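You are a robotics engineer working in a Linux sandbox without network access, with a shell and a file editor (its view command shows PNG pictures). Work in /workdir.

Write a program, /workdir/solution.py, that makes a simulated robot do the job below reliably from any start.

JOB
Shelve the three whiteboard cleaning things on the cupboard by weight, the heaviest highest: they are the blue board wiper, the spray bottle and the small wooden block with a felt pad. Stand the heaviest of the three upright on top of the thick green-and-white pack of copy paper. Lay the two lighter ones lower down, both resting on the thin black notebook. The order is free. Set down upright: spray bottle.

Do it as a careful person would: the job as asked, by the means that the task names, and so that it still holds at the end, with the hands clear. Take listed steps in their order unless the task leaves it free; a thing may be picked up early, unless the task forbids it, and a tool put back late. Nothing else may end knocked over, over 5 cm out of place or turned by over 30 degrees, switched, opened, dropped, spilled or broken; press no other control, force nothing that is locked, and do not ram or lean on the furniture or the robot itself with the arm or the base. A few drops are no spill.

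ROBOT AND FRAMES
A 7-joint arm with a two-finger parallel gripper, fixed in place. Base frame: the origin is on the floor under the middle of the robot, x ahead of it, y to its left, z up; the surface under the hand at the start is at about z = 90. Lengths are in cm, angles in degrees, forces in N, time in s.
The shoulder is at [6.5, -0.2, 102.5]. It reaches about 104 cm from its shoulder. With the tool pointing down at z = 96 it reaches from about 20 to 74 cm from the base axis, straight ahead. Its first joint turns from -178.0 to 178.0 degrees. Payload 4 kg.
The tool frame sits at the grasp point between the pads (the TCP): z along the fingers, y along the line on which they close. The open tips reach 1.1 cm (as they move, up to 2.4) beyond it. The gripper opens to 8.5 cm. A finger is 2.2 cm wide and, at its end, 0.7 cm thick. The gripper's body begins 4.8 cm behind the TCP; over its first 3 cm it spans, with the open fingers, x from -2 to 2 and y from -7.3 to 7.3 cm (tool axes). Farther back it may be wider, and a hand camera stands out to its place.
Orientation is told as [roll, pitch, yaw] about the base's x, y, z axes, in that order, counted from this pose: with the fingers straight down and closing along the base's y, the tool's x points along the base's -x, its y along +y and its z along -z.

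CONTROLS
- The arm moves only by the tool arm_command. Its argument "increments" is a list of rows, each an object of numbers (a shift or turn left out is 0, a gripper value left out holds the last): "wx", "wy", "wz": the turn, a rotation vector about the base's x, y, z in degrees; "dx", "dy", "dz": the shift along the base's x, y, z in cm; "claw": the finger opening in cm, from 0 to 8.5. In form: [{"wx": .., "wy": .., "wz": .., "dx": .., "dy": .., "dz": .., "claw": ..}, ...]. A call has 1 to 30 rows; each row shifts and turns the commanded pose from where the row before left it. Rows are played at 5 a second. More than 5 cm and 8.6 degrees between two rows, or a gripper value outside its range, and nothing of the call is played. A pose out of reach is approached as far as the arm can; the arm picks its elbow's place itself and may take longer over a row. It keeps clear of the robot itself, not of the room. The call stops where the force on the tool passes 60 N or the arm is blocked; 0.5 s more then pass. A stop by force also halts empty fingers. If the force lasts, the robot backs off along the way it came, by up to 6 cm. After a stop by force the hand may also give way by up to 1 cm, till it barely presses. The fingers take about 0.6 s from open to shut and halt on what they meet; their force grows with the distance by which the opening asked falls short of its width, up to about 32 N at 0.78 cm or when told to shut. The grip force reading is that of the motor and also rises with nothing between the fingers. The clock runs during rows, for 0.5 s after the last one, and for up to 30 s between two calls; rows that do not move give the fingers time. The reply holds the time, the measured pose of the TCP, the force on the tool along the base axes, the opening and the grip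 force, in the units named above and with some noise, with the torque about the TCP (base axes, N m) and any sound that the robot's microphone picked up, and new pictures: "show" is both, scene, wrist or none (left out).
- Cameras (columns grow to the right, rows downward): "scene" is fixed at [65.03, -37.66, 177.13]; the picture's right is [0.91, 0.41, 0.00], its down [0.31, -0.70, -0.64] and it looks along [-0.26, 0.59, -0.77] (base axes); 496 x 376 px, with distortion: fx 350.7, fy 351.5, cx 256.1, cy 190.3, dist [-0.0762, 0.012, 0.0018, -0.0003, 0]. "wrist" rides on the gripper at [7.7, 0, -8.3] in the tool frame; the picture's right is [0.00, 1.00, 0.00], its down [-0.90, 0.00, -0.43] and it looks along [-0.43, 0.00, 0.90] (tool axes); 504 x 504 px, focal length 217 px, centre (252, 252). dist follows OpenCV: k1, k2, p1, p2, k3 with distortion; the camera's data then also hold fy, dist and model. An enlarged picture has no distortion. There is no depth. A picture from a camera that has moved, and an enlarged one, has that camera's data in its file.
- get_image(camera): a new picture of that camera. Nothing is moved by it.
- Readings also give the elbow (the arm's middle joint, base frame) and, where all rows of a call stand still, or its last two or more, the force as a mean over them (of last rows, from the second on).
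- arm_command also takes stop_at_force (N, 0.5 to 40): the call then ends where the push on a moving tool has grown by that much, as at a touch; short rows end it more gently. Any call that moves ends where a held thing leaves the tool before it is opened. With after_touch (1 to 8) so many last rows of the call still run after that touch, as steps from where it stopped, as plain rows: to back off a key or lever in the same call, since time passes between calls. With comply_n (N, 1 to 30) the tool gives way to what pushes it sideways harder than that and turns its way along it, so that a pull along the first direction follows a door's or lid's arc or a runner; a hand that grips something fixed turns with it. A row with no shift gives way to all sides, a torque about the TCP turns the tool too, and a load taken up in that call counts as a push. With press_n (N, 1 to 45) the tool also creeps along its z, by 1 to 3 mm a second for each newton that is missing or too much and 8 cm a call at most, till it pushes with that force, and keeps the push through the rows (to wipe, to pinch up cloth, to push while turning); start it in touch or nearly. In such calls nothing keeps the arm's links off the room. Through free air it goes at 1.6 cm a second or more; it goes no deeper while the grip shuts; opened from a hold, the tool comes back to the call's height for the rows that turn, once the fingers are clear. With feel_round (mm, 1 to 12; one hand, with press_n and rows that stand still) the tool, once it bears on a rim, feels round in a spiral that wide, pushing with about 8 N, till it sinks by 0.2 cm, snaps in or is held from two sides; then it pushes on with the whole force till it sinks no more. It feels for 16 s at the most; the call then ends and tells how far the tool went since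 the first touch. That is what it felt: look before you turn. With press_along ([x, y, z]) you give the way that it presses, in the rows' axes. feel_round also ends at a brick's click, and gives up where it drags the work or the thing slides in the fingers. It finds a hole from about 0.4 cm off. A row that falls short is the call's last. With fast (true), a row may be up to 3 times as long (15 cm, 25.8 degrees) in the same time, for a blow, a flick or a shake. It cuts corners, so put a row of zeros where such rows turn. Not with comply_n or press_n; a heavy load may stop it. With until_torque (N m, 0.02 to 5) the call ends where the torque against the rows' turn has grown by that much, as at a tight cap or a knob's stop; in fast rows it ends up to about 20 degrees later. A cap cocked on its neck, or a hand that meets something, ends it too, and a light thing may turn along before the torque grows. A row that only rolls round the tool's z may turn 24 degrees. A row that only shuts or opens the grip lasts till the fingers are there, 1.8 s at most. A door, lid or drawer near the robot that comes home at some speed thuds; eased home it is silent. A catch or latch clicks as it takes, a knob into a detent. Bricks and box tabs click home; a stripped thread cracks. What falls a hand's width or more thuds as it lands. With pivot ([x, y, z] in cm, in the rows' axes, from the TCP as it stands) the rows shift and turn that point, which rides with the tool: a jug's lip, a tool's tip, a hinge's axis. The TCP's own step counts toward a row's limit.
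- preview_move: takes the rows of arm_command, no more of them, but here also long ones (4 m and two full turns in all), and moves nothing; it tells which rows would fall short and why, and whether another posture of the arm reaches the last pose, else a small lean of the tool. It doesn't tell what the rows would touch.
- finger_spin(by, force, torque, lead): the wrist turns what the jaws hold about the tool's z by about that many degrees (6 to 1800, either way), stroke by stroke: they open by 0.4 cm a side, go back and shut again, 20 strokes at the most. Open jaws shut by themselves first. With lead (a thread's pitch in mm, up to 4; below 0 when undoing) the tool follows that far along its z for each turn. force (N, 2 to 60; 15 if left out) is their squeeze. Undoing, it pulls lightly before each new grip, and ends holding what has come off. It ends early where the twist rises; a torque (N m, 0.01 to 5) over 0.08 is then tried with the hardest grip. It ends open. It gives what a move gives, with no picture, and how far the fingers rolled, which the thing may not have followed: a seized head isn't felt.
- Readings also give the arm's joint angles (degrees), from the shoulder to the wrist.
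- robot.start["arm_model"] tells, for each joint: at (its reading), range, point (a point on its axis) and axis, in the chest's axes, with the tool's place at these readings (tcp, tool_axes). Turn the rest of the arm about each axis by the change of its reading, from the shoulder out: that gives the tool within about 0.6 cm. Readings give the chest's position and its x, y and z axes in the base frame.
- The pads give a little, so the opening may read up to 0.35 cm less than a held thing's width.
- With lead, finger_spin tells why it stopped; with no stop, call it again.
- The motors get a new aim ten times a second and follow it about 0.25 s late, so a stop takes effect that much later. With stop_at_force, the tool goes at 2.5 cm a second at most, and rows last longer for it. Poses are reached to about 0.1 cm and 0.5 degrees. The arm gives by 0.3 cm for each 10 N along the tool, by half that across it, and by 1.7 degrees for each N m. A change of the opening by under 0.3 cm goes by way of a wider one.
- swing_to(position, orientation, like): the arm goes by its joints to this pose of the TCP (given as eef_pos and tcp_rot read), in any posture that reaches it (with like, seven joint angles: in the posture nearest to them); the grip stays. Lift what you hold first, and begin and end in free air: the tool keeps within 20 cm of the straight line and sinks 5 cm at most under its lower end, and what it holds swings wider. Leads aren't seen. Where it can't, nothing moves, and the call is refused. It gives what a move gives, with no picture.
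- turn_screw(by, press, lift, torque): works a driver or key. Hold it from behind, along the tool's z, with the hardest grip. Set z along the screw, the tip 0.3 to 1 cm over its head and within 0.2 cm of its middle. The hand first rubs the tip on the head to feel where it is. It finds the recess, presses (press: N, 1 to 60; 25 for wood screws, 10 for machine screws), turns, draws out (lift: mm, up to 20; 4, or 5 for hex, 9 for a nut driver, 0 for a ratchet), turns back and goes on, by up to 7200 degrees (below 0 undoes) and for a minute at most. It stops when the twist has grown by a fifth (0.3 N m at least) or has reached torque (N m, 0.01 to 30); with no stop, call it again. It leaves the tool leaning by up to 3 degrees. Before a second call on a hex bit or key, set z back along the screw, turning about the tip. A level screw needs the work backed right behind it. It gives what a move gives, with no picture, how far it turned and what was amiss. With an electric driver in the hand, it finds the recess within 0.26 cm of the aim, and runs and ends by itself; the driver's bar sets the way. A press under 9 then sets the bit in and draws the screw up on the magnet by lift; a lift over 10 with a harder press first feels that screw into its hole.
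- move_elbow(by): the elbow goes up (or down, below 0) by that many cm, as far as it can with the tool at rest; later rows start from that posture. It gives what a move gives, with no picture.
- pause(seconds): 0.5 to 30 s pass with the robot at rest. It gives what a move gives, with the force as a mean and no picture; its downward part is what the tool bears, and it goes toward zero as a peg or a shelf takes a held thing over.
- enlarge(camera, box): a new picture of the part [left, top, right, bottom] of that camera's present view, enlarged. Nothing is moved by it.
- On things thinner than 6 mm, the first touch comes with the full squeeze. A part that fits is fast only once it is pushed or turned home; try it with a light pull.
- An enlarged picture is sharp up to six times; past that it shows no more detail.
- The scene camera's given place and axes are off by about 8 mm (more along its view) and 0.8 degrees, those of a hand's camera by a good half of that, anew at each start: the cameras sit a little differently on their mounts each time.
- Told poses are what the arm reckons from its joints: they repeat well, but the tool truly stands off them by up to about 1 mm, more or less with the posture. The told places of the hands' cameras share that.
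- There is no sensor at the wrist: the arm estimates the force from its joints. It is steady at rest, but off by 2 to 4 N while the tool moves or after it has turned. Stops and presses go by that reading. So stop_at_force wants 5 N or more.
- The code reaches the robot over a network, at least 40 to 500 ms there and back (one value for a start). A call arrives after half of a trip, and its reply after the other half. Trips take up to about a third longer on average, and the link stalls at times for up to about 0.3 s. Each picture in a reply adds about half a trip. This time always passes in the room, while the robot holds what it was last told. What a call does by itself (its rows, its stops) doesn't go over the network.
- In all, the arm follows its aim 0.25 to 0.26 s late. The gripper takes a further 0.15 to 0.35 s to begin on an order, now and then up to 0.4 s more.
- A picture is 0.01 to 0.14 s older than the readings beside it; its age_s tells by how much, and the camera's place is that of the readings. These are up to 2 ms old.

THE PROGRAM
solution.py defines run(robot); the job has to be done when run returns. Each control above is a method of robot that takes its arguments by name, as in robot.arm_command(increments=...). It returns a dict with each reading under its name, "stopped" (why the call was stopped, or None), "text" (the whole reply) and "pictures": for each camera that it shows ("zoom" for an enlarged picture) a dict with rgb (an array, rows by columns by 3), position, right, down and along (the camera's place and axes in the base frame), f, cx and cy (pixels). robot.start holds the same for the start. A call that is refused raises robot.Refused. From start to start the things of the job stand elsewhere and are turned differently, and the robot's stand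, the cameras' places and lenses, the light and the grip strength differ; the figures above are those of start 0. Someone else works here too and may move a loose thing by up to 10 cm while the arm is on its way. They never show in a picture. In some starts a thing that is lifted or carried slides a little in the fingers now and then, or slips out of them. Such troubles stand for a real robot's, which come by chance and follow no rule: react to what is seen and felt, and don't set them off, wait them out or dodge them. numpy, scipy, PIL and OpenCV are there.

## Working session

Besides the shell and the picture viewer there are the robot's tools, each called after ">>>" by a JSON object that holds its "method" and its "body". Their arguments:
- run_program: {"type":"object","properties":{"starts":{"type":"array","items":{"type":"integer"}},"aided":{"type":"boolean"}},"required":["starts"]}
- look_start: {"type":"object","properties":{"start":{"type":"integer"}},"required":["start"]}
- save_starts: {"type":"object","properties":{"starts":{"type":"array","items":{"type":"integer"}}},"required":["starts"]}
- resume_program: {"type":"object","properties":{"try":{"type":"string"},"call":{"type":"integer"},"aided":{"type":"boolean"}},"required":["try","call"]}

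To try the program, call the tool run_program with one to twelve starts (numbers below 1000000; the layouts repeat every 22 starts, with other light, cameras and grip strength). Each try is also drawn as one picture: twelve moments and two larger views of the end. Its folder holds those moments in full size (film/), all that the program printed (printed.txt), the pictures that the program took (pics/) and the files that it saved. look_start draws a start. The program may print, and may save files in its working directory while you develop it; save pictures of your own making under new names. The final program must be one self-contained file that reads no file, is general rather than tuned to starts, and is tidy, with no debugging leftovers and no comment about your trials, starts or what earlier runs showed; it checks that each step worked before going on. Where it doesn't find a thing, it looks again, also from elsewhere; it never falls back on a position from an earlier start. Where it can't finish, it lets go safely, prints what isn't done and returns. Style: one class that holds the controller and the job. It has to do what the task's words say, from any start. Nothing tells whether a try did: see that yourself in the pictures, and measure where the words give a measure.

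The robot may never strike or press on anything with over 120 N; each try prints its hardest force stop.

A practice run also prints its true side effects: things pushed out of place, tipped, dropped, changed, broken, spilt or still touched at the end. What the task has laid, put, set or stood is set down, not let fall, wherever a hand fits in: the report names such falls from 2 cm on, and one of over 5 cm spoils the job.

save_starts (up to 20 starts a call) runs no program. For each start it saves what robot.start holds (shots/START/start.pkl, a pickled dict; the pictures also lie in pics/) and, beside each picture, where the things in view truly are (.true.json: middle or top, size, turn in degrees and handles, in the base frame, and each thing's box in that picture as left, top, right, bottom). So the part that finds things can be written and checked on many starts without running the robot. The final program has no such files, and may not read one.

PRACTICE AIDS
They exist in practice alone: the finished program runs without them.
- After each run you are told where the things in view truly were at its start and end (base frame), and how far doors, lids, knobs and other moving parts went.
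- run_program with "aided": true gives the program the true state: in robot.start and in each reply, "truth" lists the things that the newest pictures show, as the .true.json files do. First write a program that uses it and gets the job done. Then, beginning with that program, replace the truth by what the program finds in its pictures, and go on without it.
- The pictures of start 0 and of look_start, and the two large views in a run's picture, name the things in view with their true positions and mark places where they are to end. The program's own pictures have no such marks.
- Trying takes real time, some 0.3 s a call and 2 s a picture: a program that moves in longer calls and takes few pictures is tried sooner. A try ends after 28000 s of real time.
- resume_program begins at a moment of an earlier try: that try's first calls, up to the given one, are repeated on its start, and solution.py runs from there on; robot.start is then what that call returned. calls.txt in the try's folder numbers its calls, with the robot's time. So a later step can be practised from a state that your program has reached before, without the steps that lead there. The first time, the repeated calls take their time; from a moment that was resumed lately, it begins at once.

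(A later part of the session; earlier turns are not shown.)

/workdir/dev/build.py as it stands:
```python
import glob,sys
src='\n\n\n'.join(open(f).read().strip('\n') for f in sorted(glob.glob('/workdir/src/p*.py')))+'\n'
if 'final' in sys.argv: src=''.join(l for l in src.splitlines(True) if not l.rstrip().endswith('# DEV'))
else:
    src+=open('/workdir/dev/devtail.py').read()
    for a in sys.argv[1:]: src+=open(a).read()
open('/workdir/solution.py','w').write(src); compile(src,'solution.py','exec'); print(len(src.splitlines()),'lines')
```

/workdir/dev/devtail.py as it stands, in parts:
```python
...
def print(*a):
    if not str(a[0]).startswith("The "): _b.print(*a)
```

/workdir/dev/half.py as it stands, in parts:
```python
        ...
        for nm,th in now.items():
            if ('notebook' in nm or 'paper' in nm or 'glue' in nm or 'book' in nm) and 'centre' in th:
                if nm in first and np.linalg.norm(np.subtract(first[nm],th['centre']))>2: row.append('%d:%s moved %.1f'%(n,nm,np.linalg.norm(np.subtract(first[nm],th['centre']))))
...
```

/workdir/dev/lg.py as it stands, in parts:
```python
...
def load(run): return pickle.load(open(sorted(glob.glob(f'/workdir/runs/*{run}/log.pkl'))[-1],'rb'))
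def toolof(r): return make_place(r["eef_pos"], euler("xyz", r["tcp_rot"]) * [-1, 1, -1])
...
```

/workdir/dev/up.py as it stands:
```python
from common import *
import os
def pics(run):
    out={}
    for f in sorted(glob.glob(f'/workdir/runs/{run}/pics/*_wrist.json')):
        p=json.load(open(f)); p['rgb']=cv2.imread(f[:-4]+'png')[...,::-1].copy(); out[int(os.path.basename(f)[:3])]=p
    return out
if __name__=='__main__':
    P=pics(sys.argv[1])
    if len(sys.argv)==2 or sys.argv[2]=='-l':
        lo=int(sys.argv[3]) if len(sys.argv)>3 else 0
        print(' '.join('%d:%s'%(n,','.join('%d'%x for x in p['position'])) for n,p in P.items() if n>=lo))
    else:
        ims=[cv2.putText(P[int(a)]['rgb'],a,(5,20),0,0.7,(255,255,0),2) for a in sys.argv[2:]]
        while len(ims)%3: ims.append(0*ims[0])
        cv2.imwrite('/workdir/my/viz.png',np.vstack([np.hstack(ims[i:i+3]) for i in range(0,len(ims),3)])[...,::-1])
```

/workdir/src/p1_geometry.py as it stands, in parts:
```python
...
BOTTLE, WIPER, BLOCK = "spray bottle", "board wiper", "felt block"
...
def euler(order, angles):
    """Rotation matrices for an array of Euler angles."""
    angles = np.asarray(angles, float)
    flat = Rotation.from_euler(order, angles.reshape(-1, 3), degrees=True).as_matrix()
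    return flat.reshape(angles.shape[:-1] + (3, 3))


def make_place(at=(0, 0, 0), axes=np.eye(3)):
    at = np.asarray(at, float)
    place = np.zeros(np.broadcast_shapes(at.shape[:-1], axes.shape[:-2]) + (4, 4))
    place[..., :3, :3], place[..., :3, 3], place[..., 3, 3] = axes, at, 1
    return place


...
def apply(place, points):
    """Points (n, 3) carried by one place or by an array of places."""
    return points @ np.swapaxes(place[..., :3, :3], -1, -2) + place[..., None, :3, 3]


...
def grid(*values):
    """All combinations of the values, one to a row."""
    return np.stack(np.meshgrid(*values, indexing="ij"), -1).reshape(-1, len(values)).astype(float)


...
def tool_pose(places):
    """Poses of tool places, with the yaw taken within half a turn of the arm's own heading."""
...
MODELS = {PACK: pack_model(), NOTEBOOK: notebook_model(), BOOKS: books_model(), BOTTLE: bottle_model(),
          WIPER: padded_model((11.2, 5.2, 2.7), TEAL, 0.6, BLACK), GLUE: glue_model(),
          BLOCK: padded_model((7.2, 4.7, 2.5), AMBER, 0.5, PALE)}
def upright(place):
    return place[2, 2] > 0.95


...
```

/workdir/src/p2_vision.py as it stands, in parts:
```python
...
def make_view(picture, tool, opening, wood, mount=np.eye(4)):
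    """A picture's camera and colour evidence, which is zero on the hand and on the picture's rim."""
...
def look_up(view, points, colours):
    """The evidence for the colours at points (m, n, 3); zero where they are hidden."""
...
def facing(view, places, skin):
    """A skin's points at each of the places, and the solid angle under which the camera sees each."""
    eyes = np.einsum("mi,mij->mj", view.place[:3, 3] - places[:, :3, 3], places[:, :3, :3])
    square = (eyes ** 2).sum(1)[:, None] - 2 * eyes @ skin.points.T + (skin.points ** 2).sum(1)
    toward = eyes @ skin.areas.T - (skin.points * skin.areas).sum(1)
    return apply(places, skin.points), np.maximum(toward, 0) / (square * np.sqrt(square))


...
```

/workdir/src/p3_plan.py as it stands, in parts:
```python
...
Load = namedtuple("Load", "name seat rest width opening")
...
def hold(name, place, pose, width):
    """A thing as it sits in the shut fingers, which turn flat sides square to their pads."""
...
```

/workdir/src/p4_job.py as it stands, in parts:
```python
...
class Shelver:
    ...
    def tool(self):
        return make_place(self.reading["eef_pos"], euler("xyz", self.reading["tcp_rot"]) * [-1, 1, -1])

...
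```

>>> {"method": "run_program", "body": {"starts": [5000,44014], "aided": true}}

```text
start 5000: the program ran to its end; ended at 573 s after 301 calls; force stops 0; side effects: none; picture: runs/034_start5000/film.png
truly, at the start (base frame, cm): alcohol spray bottle middle [55.5, 21.7, 101.2], turned 0.0 degrees; ream of paper middle [42.6, -36.6, 92.6], turned -13.0 degrees; felt cleaning block middle [39.7, 23.3, 91.2], turned 35.0 degrees; notebook middle [40.7, -5.7, 90.6], turned 36.0 degrees; board wiper middle [36.8, 36.1, 91.3], turned 28.0 degrees; alcohol spray bottle trigger middle [52.4, 21.7, 108.0], turned to -0.0 degrees (shut 0.0, open 20.0); glue stick middle [45.3, 13.0, 94.8], turned 0.0 degrees; book middle [54.3, 27.6, 101.7], turned -90.0 degrees; book middle [54.3, 31.3, 101.7], turned -90.0 degrees; book middle [54.3, 35.0, 101.7], turned -90.0 degrees
truly, at the end (base frame, cm): alcohol spray bottle middle [41.0, -35.9, 106.4], turned -44.0 degrees; ream of paper middle [42.6, -36.6, 92.6], turned -13.0 degrees; felt cleaning block middle [36.0, -3.7, 92.5], turned -55.0 degrees; notebook middle [40.7, -5.7, 90.6], turned 36.0 degrees; board wiper middle [43.9, -9.6, 92.6], turned 35.0 degrees; book middle [54.3, 27.6, 101.7], turned -90.0 degrees; book middle [54.3, 31.3, 101.7], turned -90.0 degrees; book middle [54.3, 35.0, 101.7], turned -90.0 degrees; glue stick middle [45.3, 13.0, 94.8], turned 0.0 degrees
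truly, parts that move: alcohol spray bottle trigger turns from 0 (shut) to 20 (open) degrees: -0 at the start, -0 to -0 on the way, -0 at the end
Setback: the spray bottle slipped out of the fingers
Setback: the spray bottle slipped out of the fingers
Setback: the spray bottle slipped out of the fingers
Setback: the board wiper slipped out of the fingers
Setback: the felt block slipped out of the fingers

start 44014: the program ran to its end; ended at 794 s after 334 calls; force stops 0; side effects: none; picture: runs/034_start44014/film.png
truly, at the start (base frame, cm): alcohol spray bottle middle [33.1, 48.7, 101.2], turned -132.0 degrees; ream of paper middle [68.7, 16.0, 92.6], turned 146.0 degrees; felt cleaning block middle [18.4, 33.9, 91.2], turned 45.0 degrees; notebook middle [43.4, 32.4, 90.6], turned -34.0 degrees; board wiper middle [7.5, 39.2, 91.3], turned 110.0 degrees
truly, at the end (base frame, cm): alcohol spray bottle middle [70.1, 15.8, 106.4], turned 176.0 degrees; ream of paper middle [68.7, 16.0, 92.6], turned 146.0 degrees; felt cleaning block middle [52.5, 28.2, 92.5], turned -18.0 degrees; notebook middle [48.3, 31.3, 90.6], turned -18.0 degrees; board wiper middle [47.2, 33.7, 92.6], turned 40.0 degrees; book middle [18.9, 57.9, 101.7], turned -45.0 degrees; book middle [16.3, 60.5, 101.7], turned -45.0 degrees; glue stick middle [22.8, 41.2, 94.8], turned 45.0 degrees; book middle [13.7, 63.1, 101.7], turned -45.0 degrees
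truly, parts that move: alcohol spray bottle trigger turns from 0 (shut) to 20 (open) degrees: -0 at the start, -0 to -0 on the way, -0 at the end
Setback: the board wiper slipped out of the fingers
Setback: the arm fell short of its aim
Setback: the board wiper slipped out of the fingers
Setback: the board wiper slipped out of the fingers
Setback: the board wiper slipped out of the fingers
```

```bash
cd /workdir/dev; python3 build.py final >/dev/null; sed -i "s/ or 'book' in nm)/)/" half.py; python3 half.py 034; python3 up.py 033_start5000 155 157 165; sed -n '/^14[0-9] /p' ../runs/033_start5000/calls.txt | tr '\n' ';'
```

```text
034_start44014 66:boar t1 dz-0.7 w5.20 125:felt t28 dz-1.9 w4.72 127:notebook moved 4.4 127:felt t79 dz-1.8 w4.67 132:felt t81 dz-1.0 w4.67 288:boar t8 dz0.0 w5.20
034_start5000 155:boar t2 dz-0.5 w5.20 246:felt t0 dz-1.5 w4.68
12
140 262.1 s arm_command;141 262.2 s get_image;142 266.0 s arm_command;143 266.0 s get_image;144 268.3 s arm_command;145 270.7 s arm_command;146 270.8 s get_image;147 274.4 s arm_command;148 274.4 s get_image;149 278.0 s arm_command;
```

View /workdir/my/viz.png

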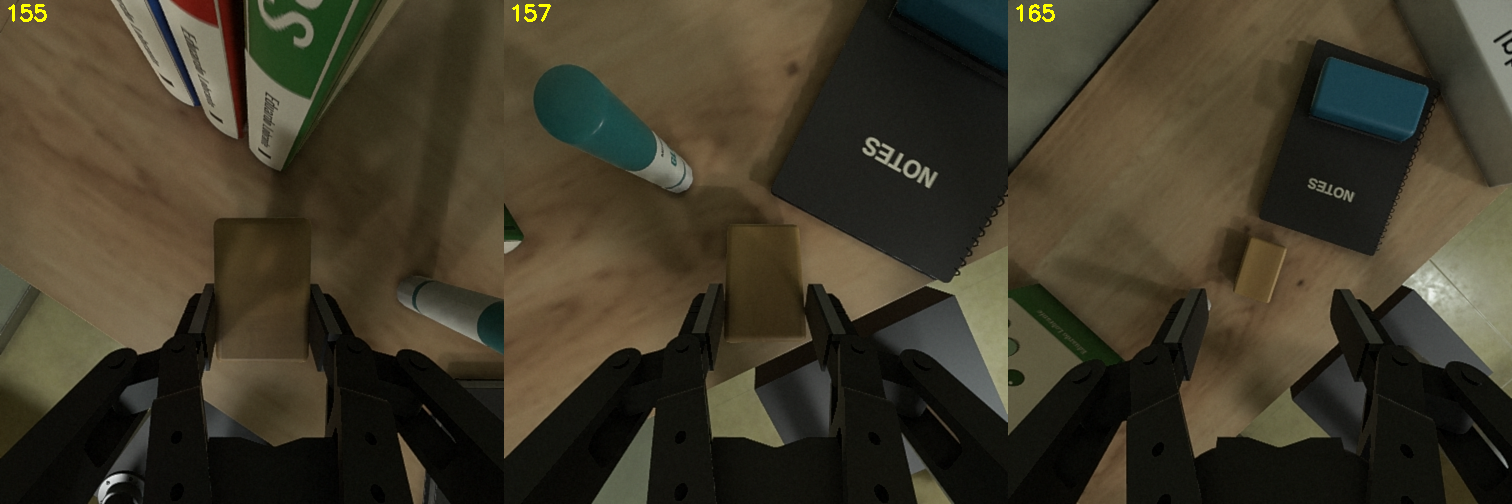

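```bash
cd /workdir/dev; cat > hs0.py <<'E'
from lg import *
N={'felt cleaning block':BLOCK,'board wiper':WIPER}
out=[]
for f in sorted(sum([glob.glob(f'/workdir/runs/{a}*/log.pkl') for a in ('013','014','015','02','03')],[])):
    L=pickle.load(open(f,'rb')); n=-1; shut=False; cur=None; T={}
    for name,k,r,t in L:
        if name=='trace':
            S=r
            if k[0]=='grip': cur=k[1]; G=k[2]
            continue
        n+=1
        if 'eef_pos' in r: R=r
        now={N.get(th['name']):th for th in r.get('truth',[])}; T.update(now)
        if name=='arm_command' and 'eef_pos' in r and 'claw' in k['increments'][0]:
            shut=k['increments'][0]['claw']==0 and cur!=BOTTLE and abs(r['grip_width']-G[2])<0.8
            if shut: s0=apply(np.linalg.inv(toolof(R)),np.array([T[cur]['centre']]))[0]; ld=hold(cur,S['places'][cur],tool_pose(toolof(R)),G[2]); up=upright(S['places'][cur]) and '025' not in f.split('/')[3][:3] or abs(G[0][5])<40
            continue
        if shut and name=='arm_command' and 'eef_pos' in r and (r['grip_width']<1 or 'left the tool' in (r['stopped'] or '')): shut=False
        if shut and name=='get_image' and cur in now:
            d=np.array(now[cur]['centre'])-apply(toolof(R),s0[None])[0]
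            t0=np.degrees(np.arccos(np.clip((toolof(R)@ld.seat)[2,2],-1,1)))
            out.append((f.split('/')[3],n,(r['pictures']['wrist'],toolof(R),R['grip_width']),S['wood'],S['mount'],S['cupboard'],tuple(ld),-d[2],abs(now[cur]['tilt']-t0)))
pickle.dump(out,open('held.pkl','wb')); d=np.array([o[-2] for o in out]); print(len(out),np.histogram(d,[-9,0.3,0.8,1.3,1.8,9])[0])
E
python3 hs0.py; cat > hs1.py <<'E'
from common import *
D=pickle.load(open('held.pkl','rb')); res=[]
for run,n,shot,wood,mount,cup,ld,dz,tilt in D:
    ld=Load(*ld); v=make_view(*shot,wood,mount); tool=shot[1]; M=MODELS[ld.name]
    swing,slide,off=grid(range(-80,81,10),np.arange(0,2.6,0.5),[-0.3,0,0.3]).T
    turns=make_place((0,0,1.5),euler('xyz',np.outer(swing,[0,1,0])))@make_place((0,0,-1.5))
    P=tool@turns@make_place(np.outer(slide,-tool[2,:3])+np.outer(off,[1,0,0]))@ld.seat
    pts,w=facing(v,P,M.skin); sc=(look_up(v,pts,M.skin.colours)*w).sum(1); b=sc.argmax()
    near=(np.abs(swing)<=10)&(slide<=0.5)
    res.append((run,n,ld.name,dz,tilt,slide[b],swing[b],sc[b],sc[near].max(),(w[near]).sum(1).mean()))
pickle.dump(res,open('hs1.pkl','wb'))
for nm in (WIPER,BLOCK):
    r=np.array([x[3:] for x in res if x[2]==nm]); g=(r[:,4]-r[:,5])/r[:,6]
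    ok=(r[:,0]<0.4)&(r[:,1]<8); print(nm,'steady',ok.sum(),'gain pct',np.percentile(g[ok],[50,75,90,97,100]))
    bad=(r[:,0]>1.0)|(r[:,1]>15); print(np.column_stack([r[bad,:4],g[bad]]).round(2).tolist())
E
python3 hs1.py
```

```text
601 [503  54  16  18  10]
board wiper steady 273 gain pct [0.   0.01 0.03 0.08 0.39]
[[1.01, 0.5, 1.5, -10.0, 0.04], [1.06, 0.78, 1.5, -10.0, 0.02], [1.05, 0.9, 2.5, 0.0, 0.02], [1.1, 0.59, 1.5, 0.0, 0.0], [1.58, 4.73, 2.0, 10.0, 0.09], [1.55, 0.46, 2.0, 0.0, 0.1], [1.09, 3.91, 2.0, 0.0, 0.03], [1.12, 3.78, 1.5, 0.0, 0.03], [1.11, 4.0, 1.5, 0.0, 0.02], [-0.05, 15.1, 1.5, 0.0, 0.07], [1.72, 9.0, 1.5, -10.0, 0.03], [1.74, 8.9, 1.5, -10.0, 0.03], [1.73, 8.9, 1.0, 0.0, 0.02], [1.69, 8.8, 1.0, 10.0, 0.01]]
felt block steady 228 gain pct [0.05 0.24 0.33 0.37 0.51]
[[2.01, 1.36, 2.5, 0.0, 0.13], [2.01, 0.78, 2.5, 50.0, 0.31], [1.99, 0.7, 2.5, 50.0, 0.31], [-0.03, 15.9, 0.5, 60.0, 0.42], [-0.01, 15.72, 1.0, 80.0, 0.5], [1.17, 0.86, 2.5, 70.0, 0.3], [2.11, 6.62, 2.5, 0.0, 0.13], [2.23, 11.7, 2.5, -20.0, 0.12], [1.13, 0.59, 1.5, 0.0, 0.08], [1.14, 0.59, 1.5, 0.0, 0.06], [1.09, 0.72, 1.5, 0.0, 0.08], [1.39, 11.7, 2.5, 0.0, 0.08], [1.37, 11.79, 2.5, 0.0, 0.08], [1.11, 2.78, 2.5, 50.0, 0.3], [1.06, 2.72, 2.5, 50.0, 0.33], [1.07, 2.86, 2.5, 50.0, 0.33], [1.84, 1.91, 2.5, 0.0, 0.08], [1.94, 0.78, 2.5, -10.0, 0.11], [1.98, 3.81, 0.0, -80.0, 0.14], [1.9, 3.65, 0.0, -80.0, 0.12], [1.69, 76.78, 1.5, -80.0, 0.27], [1.72, 76.19, 2.0, 80.0, 0.34], [1.39, 2.0, 2.5, -10.0, 0.08], [1.39, 1.9, 2.0, 0.0, 0.06], [1.37, 2.64, 2.5, -10.0, 0.12], [1.35, 1.68, 2.0, -10.0, 0.07], [1.99, 27.78, 2.5, -10.0, 0.07], [1.42, 77.87, 1.0, 70.0, 0.36], [1.41, 78.06, 1.0, 70.0, 0.36], [1.54, 0.0, 2.5, -10.0, 0.14], [1.55, 0.14, 2.5, 0.0, 0.11]]
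```

```bash
cd /workdir; ls; ls dev | head -80; wc src/*.py; cat src/p4_job.py
```

```text
dev
my
pics
runs
shots
solution.py
src
src_bak013
src_bak015
src_bak019
src_bak024
src_bak025
src_bak029
start0
audit.py
base.py
berr.py
bg.py
bg2.py
bk.py
blk.py
blk2.py
bt.py
build.py
calib.py
chk.py
colstat.py
colstat2.py
common.py
conf.py
cup.pkl
cup0.py
cup1.py
cup2.py
cup3.py
data.py
dbg1.py
devtail.py
drift.py
e1.py
e2.py
e3.py
e30.py
e31.py
e32.py
e33.py
e34.py
e4.py
e5.py
e6.py
e7.py
ed.py
ev.py
expo.py
fa.py
faces.py
ff.py
final_v1.py
final_v2.py
flip.py
gf.py
gw.py
half.py
held.pkl
hs0.py
hs1.pkl
hs1.py
hue.pkl
hue.py
inhand.py
j1.py
j3.py
jt.py
lb.py
lcases.pkl
lcases.py
lfind.py
lg.py
lint.py
lk.py
meas.py
mem.py
ng.py
o1.txt
o2.txt
pe.py
r314.py
rect.py
rep2.py
replay.pkl
replay.py
seat.py
seat2.py
show.py
  356  2250 16493 src/p1_geometry.py
  343  2249 17856 src/p2_vision.py
  281  2088 15916 src/p3_plan.py
  451  2326 21695 src/p4_job.py
 1431  8913 71960 total
# ----------------------------------------------------------------------------------------- the job

HOP, OVERRUN, HIGH = 25.0, 2.5, TOP + 32
TOUCH, SLACK = 6.0, 8.0
TRIES = 10
# Where along the cupboard to look, how far the arm may turn toward the robot's mast, and the lookouts' stance.
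SURVEYS = [((-0.55, 0, 0.55), 76, (44, 36, 15)), ((-0.65, 0.1, 0.65), 76, (48, 38, 24)),
           ((-0.9, 0, 0.9), 85, (52, 34, 8)), ((-0.7, -0.1, 0.45), 76, (41, 35, 8))]


class Setback(Exception):
    """A step did not work out and has to be planned anew."""


class Shelver:
    """Drives the arm, keeps track of the things on the cupboard and shelves them."""

    def __init__(self, robot):
        self.robot = robot
        self.reading = robot.start
        self.aim = self.tool
        self.load = None
        self.wood = self.mount = self.cupboard = None
        self.places = {}
        self.lost = set(MODELS)
        self.sightings = {name: [] for name in MODELS}
        self.handled, self.stowed = set(), set()
        self.surveys = 0
        self.regripping = False

    # ---- moving

    @property
    def tool(self):
        return make_place(self.reading["eef_pos"], euler("xyz", self.reading["tcp_rot"]) * [-1, 1, -1])

    @property
    def pose(self):
        return tool_pose(self.aim)

    @property
    def opening(self):
        return float(np.clip(round(self.reading["grip_width"], 1), 0, OPEN))

    def play(self, poses, **guard):
        """Moves through poses, one to a row, and tells whether it got to the last; a touch ends it earlier."""
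        rows = []
        for place in tool_place(poses):
            turn = Rotation.from_matrix(place[:3, :3] @ self.aim[:3, :3].T).as_rotvec(degrees=True)
            shift = place[:3, 3] - self.aim[:3, 3]
            rows.append(dict(zip(("dx", "dy", "dz", "wx", "wy", "wz"), map(float, (*shift, *turn)))))
            self.aim = place
        self.reading = self.robot.arm_command(increments=rows, **guard)
        stopped, miss = self.reading["stopped"] or "", self.tool - self.aim
        arrived = not stopped and length(miss[:3, 3]) < 0.7 and np.abs(miss[:3, :3]).max() < 0.05
        if not arrived:
            self.aim = self.tool
        if self.load and ("left the tool" in stopped or self.opening < 1):
            name = self.load.name
            self.lose(name)
            raise Setback(f"the {name} slipped out of the fingers")
        if not arrived and "as much as was asked" not in stopped and "left the tool" not in stopped:
            raise Setback(stopped or "the arm fell short of its aim")
        return arrived

    def move(self, goal, pace):
        """Goes straight to a pose, starting and ending gently, at most pace cm to a row."""
        while True:
            step = goal - self.pose
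            rows = max(1.6 * length(step[:3]) / pace, 1.6 * np.abs(step[3:]).sum() / min(8, 4 * pace), 2)
            calls = np.ceil(rows / 30)
            eased = (1 - np.cos(np.linspace(0, np.pi, int(np.ceil(rows / calls)) + 1)[1:])) / 2
            if self.play(self.pose + np.outer(eased / calls, step)) and calls == 1:
                return

    def feel_toward(self, goal, pace):
        """Creeps toward a pose and tells whether it met something; a touch counts if it recurs at the same spot."""
        touched = None
        while True:
            rows = int(np.clip(np.ceil(strides([self.pose, goal])[0] / pace), 2, 30))
            if self.play(np.linspace(self.pose, goal, rows + 1)[1:], stop_at_force=TOUCH):
                return False
            if touched is not None and length(self.pose[:3] - touched) < 0.3:
                return True
            touched = self.pose[:3]

    def set_fingers(self, opening):
        self.reading = self.robot.arm_command(increments=[{"claw": float(opening)}, {}])

    def check_grip(self):
        """A slab in a grip that has gone slack may swing down and drag on things, so it is put down at once."""
        if self.load and self.load.name != BOTTLE and self.reading["grip_force"] < SLACK:
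            self.let_go()
            raise Setback("the grip went slack")

    def travel(self, goal, watched=()):
        """Follows a planned route to a pose, looking about on the way; False if a watched thing has moved."""
        while True:
            route = plan_route(self.pose, goal, self.opening, self.load, self.obstacles(), self.cupboard)
            if route is None:
                raise Setback("no clear route was found")
            hops = [np.linspace(start, end, int(stride / HOP) + 2)[1:]
                    for start, end, stride in zip(route, route[1:], strides(route))]
            for pose in np.vstack(hops):
                self.check_grip()
                self.move(pose, 1.5 if self.load else 4.0)
                moved = self.look()
                if moved:
                    break
            if moved & set(watched):
                return False
            if np.allclose(pose, goal):
                return True

    def withdraw(self):
        """Draws the hand back along its fingers, as far as there is room, and looks at what it leaves."""
        poses = np.array([backed_off(self.pose, by) for by in np.linspace(0, STAND_OFF, 11)])
        places, obstacles = tool_place(poses), self.obstacles()
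        gaps, room = clearance(places, hand_balls(self.opening), obstacles), reach(places[None], obstacles)
        clear = np.cumprod((gaps > min(gaps[0], 1) - 0.9) & (room > min(room[0], 0) - 2) & (poses[:, 2] < HIGH + 6))
        if clear.sum() > 1:
            self.move(poses[clear.sum() - 1], 1.5)
        self.look()

    def rise(self):
        """Raises the hand well above the things, turning the arm away from the robot's mast if it is near."""
        outward = self.pose[:3] - SHOULDER
        high = lookout(min(heading(outward), 55), length(outward[:2]), max(HIGH, self.pose[2]) - TOP)
        self.move(np.append(high[:3], self.pose[3:]), 3.0)

    def swing(self, pose):
        """Goes by the joints to a pose in free air, ending with the elbow up."""
        place = tool_place(pose)
        angles = Rotation.from_matrix(place[:3, :3] * [-1, 1, -1]).as_euler("xyz", degrees=True)
        try:
            self.reading = self.robot.swing_to(position=pose[:3].tolist(), orientation=angles.tolist(),
                                               like=posture(place)[0].tolist())
            self.aim = self.tool
        except self.robot.Refused:
            self.move(pose, 4.0)

    def unwind(self):
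        """While near upright, the upper arm can spin toward the end of its range; it is turned back in free air."""
        if abs(self.reading["joint angles"][2]) > 60:
            high = lookout(np.clip(heading(self.pose[:3] - SHOULDER), -70, 70))
            if not self.succeeds(self.travel, high):
                self.succeeds(self.move, self.pose + max(HIGH - self.pose[2], 0) * UP, 3.0)
            if self.pose[2] > HIGH - 2:
                self.swing(high)

    # ---- seeing

    def last_seen(self, *left_out):
        return {name: place for name, place in self.places.items() if name not in left_out}

    def known(self, *left_out):
        return self.last_seen(*self.lost, *left_out)

    def obstacles(self, *left_out):
        """The robot's body, the wall and each thing where it was last seen, without the load."""
        wall = placed(self.cupboard.place, [box((-150, self.cupboard.half[1], 0), (150, 60, 150))])
        return ROBOT_BODY + wall + solids(self.last_seen(self.load and self.load.name, *left_out))

    def surroundings(self, name):
        """The obstacles round a thing, and the boxes that it rests on."""
        body = placed(self.places[name], MODELS[name].parts)[-1].place[None, :3, 3]
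        under = {other: place for other, place in self.known(name).items()
                 if TOP < support(body, {other: place})[0] < body[0, 2]}
        return self.obstacles(name, *under), [self.cupboard] + solids(under)

    def lose(self, name):
        """Notes that a thing is no longer where it was thought to be; a load is presumed to have dropped."""
        if self.load and name == self.load.name:
            place = self.tool @ self.load.seat
            place[2, 3] += support(place[None, :3, 3], self.known(name))[0] - ground(name, place)
            self.places[name], self.load = place, None
        self.lost.add(name)
        self.sightings[name] = []

    def snapshot(self):
        return self.robot.get_image(camera="wrist")["pictures"]["wrist"], self.tool, self.opening

    def look(self):
        """Takes a picture, follows the things in it and returns the names of those that have moved."""
        view = make_view(*self.snapshot(), self.wood, self.mount)
        discount_room(view, self.cupboard)
        if self.load and self.load.name == BOTTLE:
            self.load = self.load._replace(seat=swung_seat(self.tool, self.load.seat, view))
        held = {self.load.name: self.tool @ self.load.seat} if self.load else {}
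        self.places.update(held)
        view.evidence[:, silhouette(view, map(corners, solids(held)), 8)] = 0
        moved = {name for name in self.known(*held)
                 if not self.confirm(name, screened(view, solids(self.last_seen(name))))}
        for name in moved:
            self.lose(name)
        for name in self.lost:
            self.sightings[name] = self.sightings[name][-4:] + [view]
        for name in filter((moved - self.stowed).__contains__, MODELS):
            self.find_nearby(name)
        # One view is enough to keep clear of a shelf that has moved, but not to set things on it.
        self.lost |= moved & set(SHELF.values())
        return moved

    def confirm(self, name, view):
        """Improves a thing's place with a new view; False if the view shows that it isn't there any more."""
        model, place, views = MODELS[name], self.places[name], self.sightings[name][-4:] + [view]
        before = agreement(model, place, [view])
        if before.seen < IN_VIEW:
            return True
        fitted = refine(model, place, [view])
        after = agreement(model, fitted, [view])
        self.trace("confirm", name, before, after, moved_by(name, place, fitted), len(views) > 1 and sameness(model, place, views[-2:]))  # DEV
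        gain = (after.mean - before.mean) * min(before.seen, after.seen)
        amiss = after.mean < ABSENT or (gain > 0.2 and moved_by(name, place, fitted) > 1.5)
        if amiss and (len(views) < 2 or sameness(model, place, views[-2:]) < SAME):
            return False
        self.sightings[name] = views
        self.places[name] = refine(model, place, [view for view in views if agreement(model, place, [view]).mean > 0])
        return True

    def find(self, name, rests, region):
        self.sightings[name] = [screened(view, solids(self.known())) for view in self.sightings[name]]
        place = locate(name, rests, region, self.sightings[name], self.known())
        self.trace("find", name, place)  # DEV
        if place is not None:
            self.places[name] = place
            self.lost.discard(name)

    def find_nearby(self, name):
        """Searches for a thing that has been shifted a little."""
        place = self.places[name]
        self.find(name, [rest_of(name, place)], Box(make_place(place[:3, 3]), np.full(3, 13.0), 0.0))

    def find_lost(self):
        """Searches the whole cupboard. A thing that has been handled, or is long missing, may have fallen over."""
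        for name in filter(self.lost.__contains__, MODELS):
            rests = MODELS[name].rests
            self.find(name, rests if name in self.handled or self.surveys > 4 else rests[:1], self.cupboard)

    def find_room(self, shots, mount):
        """Finds the cupboard and its colour in the snapshots, and returns them as views."""
        self.wood = wood_colour([shot[0] for shot in shots])
        views = [make_view(*shot, self.wood, mount) for shot in shots]
        self.cupboard = find_cupboard(views)
        if self.cupboard is None:
            raise Setback("the cupboard was not seen")
        return views

    def next_lookouts(self):
        """Three poses that overlook the cupboard, the nearer end first; they differ from survey to survey."""
        shares, limit, stance = SURVEYS[self.surveys % len(SURVEYS)]
        self.surveys += 1
        spots = apply(self.cupboard.place, np.outer(shares, [self.cupboard.half[0], 0, 0]))
        poses = [lookout(azimuth, *stance) for azimuth in np.clip(heading(spots - SHOULDER), -limit, limit)]
        return min(poses, poses[::-1], key=lambda order: length(order[0][:2] - self.pose[:2]))

    def get_bearings(self):
        """Overlooks the cupboard, calibrates the hand camera on it and finds the things."""
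        shots = [self.snapshot()]
        self.succeeds(self.rise)
        self.swing(lookout(np.clip(heading(self.pose[:3] - SHOULDER), -35, 35)))
        shots.append(self.snapshot())
        for _ in range(2):
            self.find_room(shots, np.eye(4))
            for pose in self.next_lookouts():
                self.move(pose, 4.0)
                shots.append(self.snapshot())
        views = self.find_room(shots, np.eye(4))
        mount = fit_mount(grain_matches([shot[0] for shot in shots], views, self.cupboard))
        views = self.find_room(shots, mount)
        for view in views:
            discount_room(view, self.cupboard)
        self.mount, self.sightings = mount, {name: views for name in MODELS}
        self.find_lost()

    def survey(self):
        """Looks the whole cupboard over again, from other places than the last time."""
        for pose in self.next_lookouts():
            self.travel(pose)
            self.unwind()
            if self.opening < OPEN - 0.5:
                self.set_fingers(OPEN)
        self.find_lost()

    # ---- shelving

    def shelved(self, name):
        """Whether a thing has been set down and the pictures show it right way up and wholly on its shelf."""
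        shelf = SHELF[name]
        if name not in self.stowed or {name, shelf} & self.lost:
            return False
        place = self.places[name]
        return inset(place, name, shelf, self.places[shelf]) > 0 and upright(place)

    def choose_release(self, load, start):
        """How to set a load on its shelf, leaving room for what is still to come there; None if it can't be."""
        shelf = SHELF[load.name]
        waiting = [name for name in SHELF if name != load.name and SHELF[name] == shelf and not self.shelved(name)]
        spots = shelf_spots(load.name, load.rest, self.places[shelf], bool(waiting))
        floor = [self.cupboard] + solids({shelf: self.places[shelf]})
        return best_release(load, *spots, self.obstacles(load.name, shelf), floor, start)

    def choose_grip(self, name):
        """The grip that is best for taking a thing and for setting it down again."""
        place, best, best_score = self.places[name], None, -np.inf
        for grip in varied(rank_grips(name, place, *self.surroundings(name)), 25):
            if grip.score <= best_score:
                break
            load = hold(name, place, grip.pose, grip.width)
            release = self.choose_release(load, grip.pose)
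            score = grip.score + (release.score if release else -5)
            if name == BOTTLE and not upright(place):
                score += righting(load, grip.pose, *self.surroundings(name))[1]
            if score > best_score:
                best, best_score = grip, score
        if best is None:
            self.lose(name)
            raise Setback(f"no grip on the {name} was found")
        return best

    def reach_for(self, name, grip):
        """Brings the open fingers round a thing, steering by pictures."""
        in_thing = np.linalg.inv(self.places[name]) @ tool_place(grip.pose)
        self.set_fingers(min(grip.opening, self.opening))
        if not self.travel(backed_off(grip.pose, STAND_OFF), [name]):
            raise Setback(f"the {name} is no longer where it was")
        self.set_fingers(grip.opening)
        for left in np.linspace(STAND_OFF, 0, 5)[1:]:
            pose = tool_pose(self.places[name] @ in_thing)
            if clearance(way_in(pose), hand_balls(grip.opening), self.surroundings(name)[0]).min() < -0.2:
                raise Setback(f"the way to the {name} is not clear")
            if self.feel_toward(backed_off(pose, left), 0.5):
                raise Setback(f"the hand touched something on its way to the {name}")
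            if name in self.look():
                raise Setback(f"the {name} is no longer where it was")

    def pick_up(self, name):
        """Takes a thing, checks by the fingers' width that they hold it, and lifts it."""
        grip = self.choose_grip(name)
        self.trace("grip", name, grip)  # DEV
        self.handled.add(name)
        self.reach_for(name, grip)
        self.set_fingers(0)
        self.stowed.discard(name)
        if abs(self.opening - grip.width) > 0.8:
            self.set_fingers(grip.opening)
            self.lose(name)
            raise Setback(f"the fingers did not close on the {name} as expected")
        self.load = hold(name, self.places[name], self.pose, grip.width)
        if name == BOTTLE and not upright(self.places[name]):
            for pose in righting(self.load, self.pose, *self.surroundings(name))[0][1:]:
                self.move(pose, 1.5)
        self.move(self.pose + LIFT * UP, 0.8)
        self.look()

    def set_down(self, release):
        """Lowers the load till it bears on something, lets go and draws back."""
        load, name = self.load, self.load.name
        if not self.feel_toward(release.pose - OVERRUN * UP, 0.25):
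            self.move(release.pose + LIFT * UP, 1.0)
            raise Setback(f"nothing was felt under the {name}")
        self.places[name], self.sightings[name], self.load = tool_place(release.pose) @ load.seat, [], None
        self.stowed.add(name)
        self.set_fingers(release.opening)
        if by_the_neck(load):
            # The fingers have room to open wide only below the trigger.
            self.feel_toward(release.pose - 2 / 3 * DUCK * UP, 0.25)
            self.set_fingers(OPEN)
            self.feel_toward(release.pose - DUCK * UP, 0.25)
        self.withdraw()

    def put_away(self, aside=False):
        """Carries the load to its shelf, or else to a free part of the cupboard top, and sets it down there."""
        name = self.load.name
        for _ in range(TRIES):
            seat = self.load.seat
            release = None if aside or SHELF[name] in self.lost else self.choose_release(self.load, self.pose)
            if release is None:
                spots = free_spots(self.tool @ seat, self.load.rest, self.cupboard, self.obstacles())
                release = best_release(self.load, *spots, self.obstacles(), [self.cupboard], self.pose)
            self.trace("release", name, release)  # DEV
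            if release and self.travel(release.pose + LIFT * UP, MODELS) and moved_by(name, seat, self.load.seat) < 1.5:
                self.set_down(release)
                return
        raise Setback(f"no spot for the {name} was found")

    def shelve(self, name):
        """One try at getting a thing onto its shelf."""
        self.unwind()
        if {name, SHELF[name]} & self.lost:
            self.survey()
        missing = {name, SHELF[name]} & self.lost
        if missing:
            raise Setback(f"not seen: {', '.join(sorted(missing))}")
        if not self.shelved(name):
            self.pick_up(name)
            # A half-turned slab needs a second grip, and the bottle is carried more safely by its head.
            self.regripping = (by_the_neck(self.load) or not upright(self.load.rest)) and not self.regripping
            self.put_away(aside=self.regripping)

    def let_go(self):
        """Lowers the load straight down till it bears on whatever is below, and opens the fingers."""
        load = self.load
        below = ground(load.name, self.tool @ load.seat) - TOP
        self.succeeds(self.feel_toward, self.pose - (below + OVERRUN) * UP, 0.25)
        if self.load:
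            self.lose(load.name)
            self.set_fingers(load.opening)

    def succeeds(self, step, *arguments):
        try:
            step(*arguments)
            return True
        except (Setback, self.robot.Refused) as setback:
            print(f"Setback: {setback}")
            return False

    def attempt(self, step, *arguments):
        """Carries out a step; after a setback, it frees the hand and gets it clear."""
        if self.succeeds(step, *arguments) or self.mount is None:
            return
        if self.load and self.succeeds(self.put_away, True):
            return
        if self.load:
            self.let_go()
        self.succeeds(self.withdraw)

    def work(self):
        for _ in range(3):
            if self.mount is None:
                self.attempt(self.get_bearings)
        tries = dict.fromkeys(SHELF, 0 if self.mount is not None else TRIES)

        def due():
            return [name for name in SHELF if tries[name] < TRIES and not self.shelved(name)]

        if due() and self.lost:
            self.attempt(self.survey)
        while due():
            name = min(due(), key=lambda name: tries[name] // 4)
            tries[name] += 1
            self.attempt(self.shelve, name)
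            if not due():
                self.attempt(self.survey)
        for name in SHELF:
            print(f"The {name} is on the {SHELF[name]}." if self.shelved(name)
                  else f"Not done: the {name} is not known to be on the {SHELF[name]}.")


def run(robot):
    Shelver(robot).work()
```

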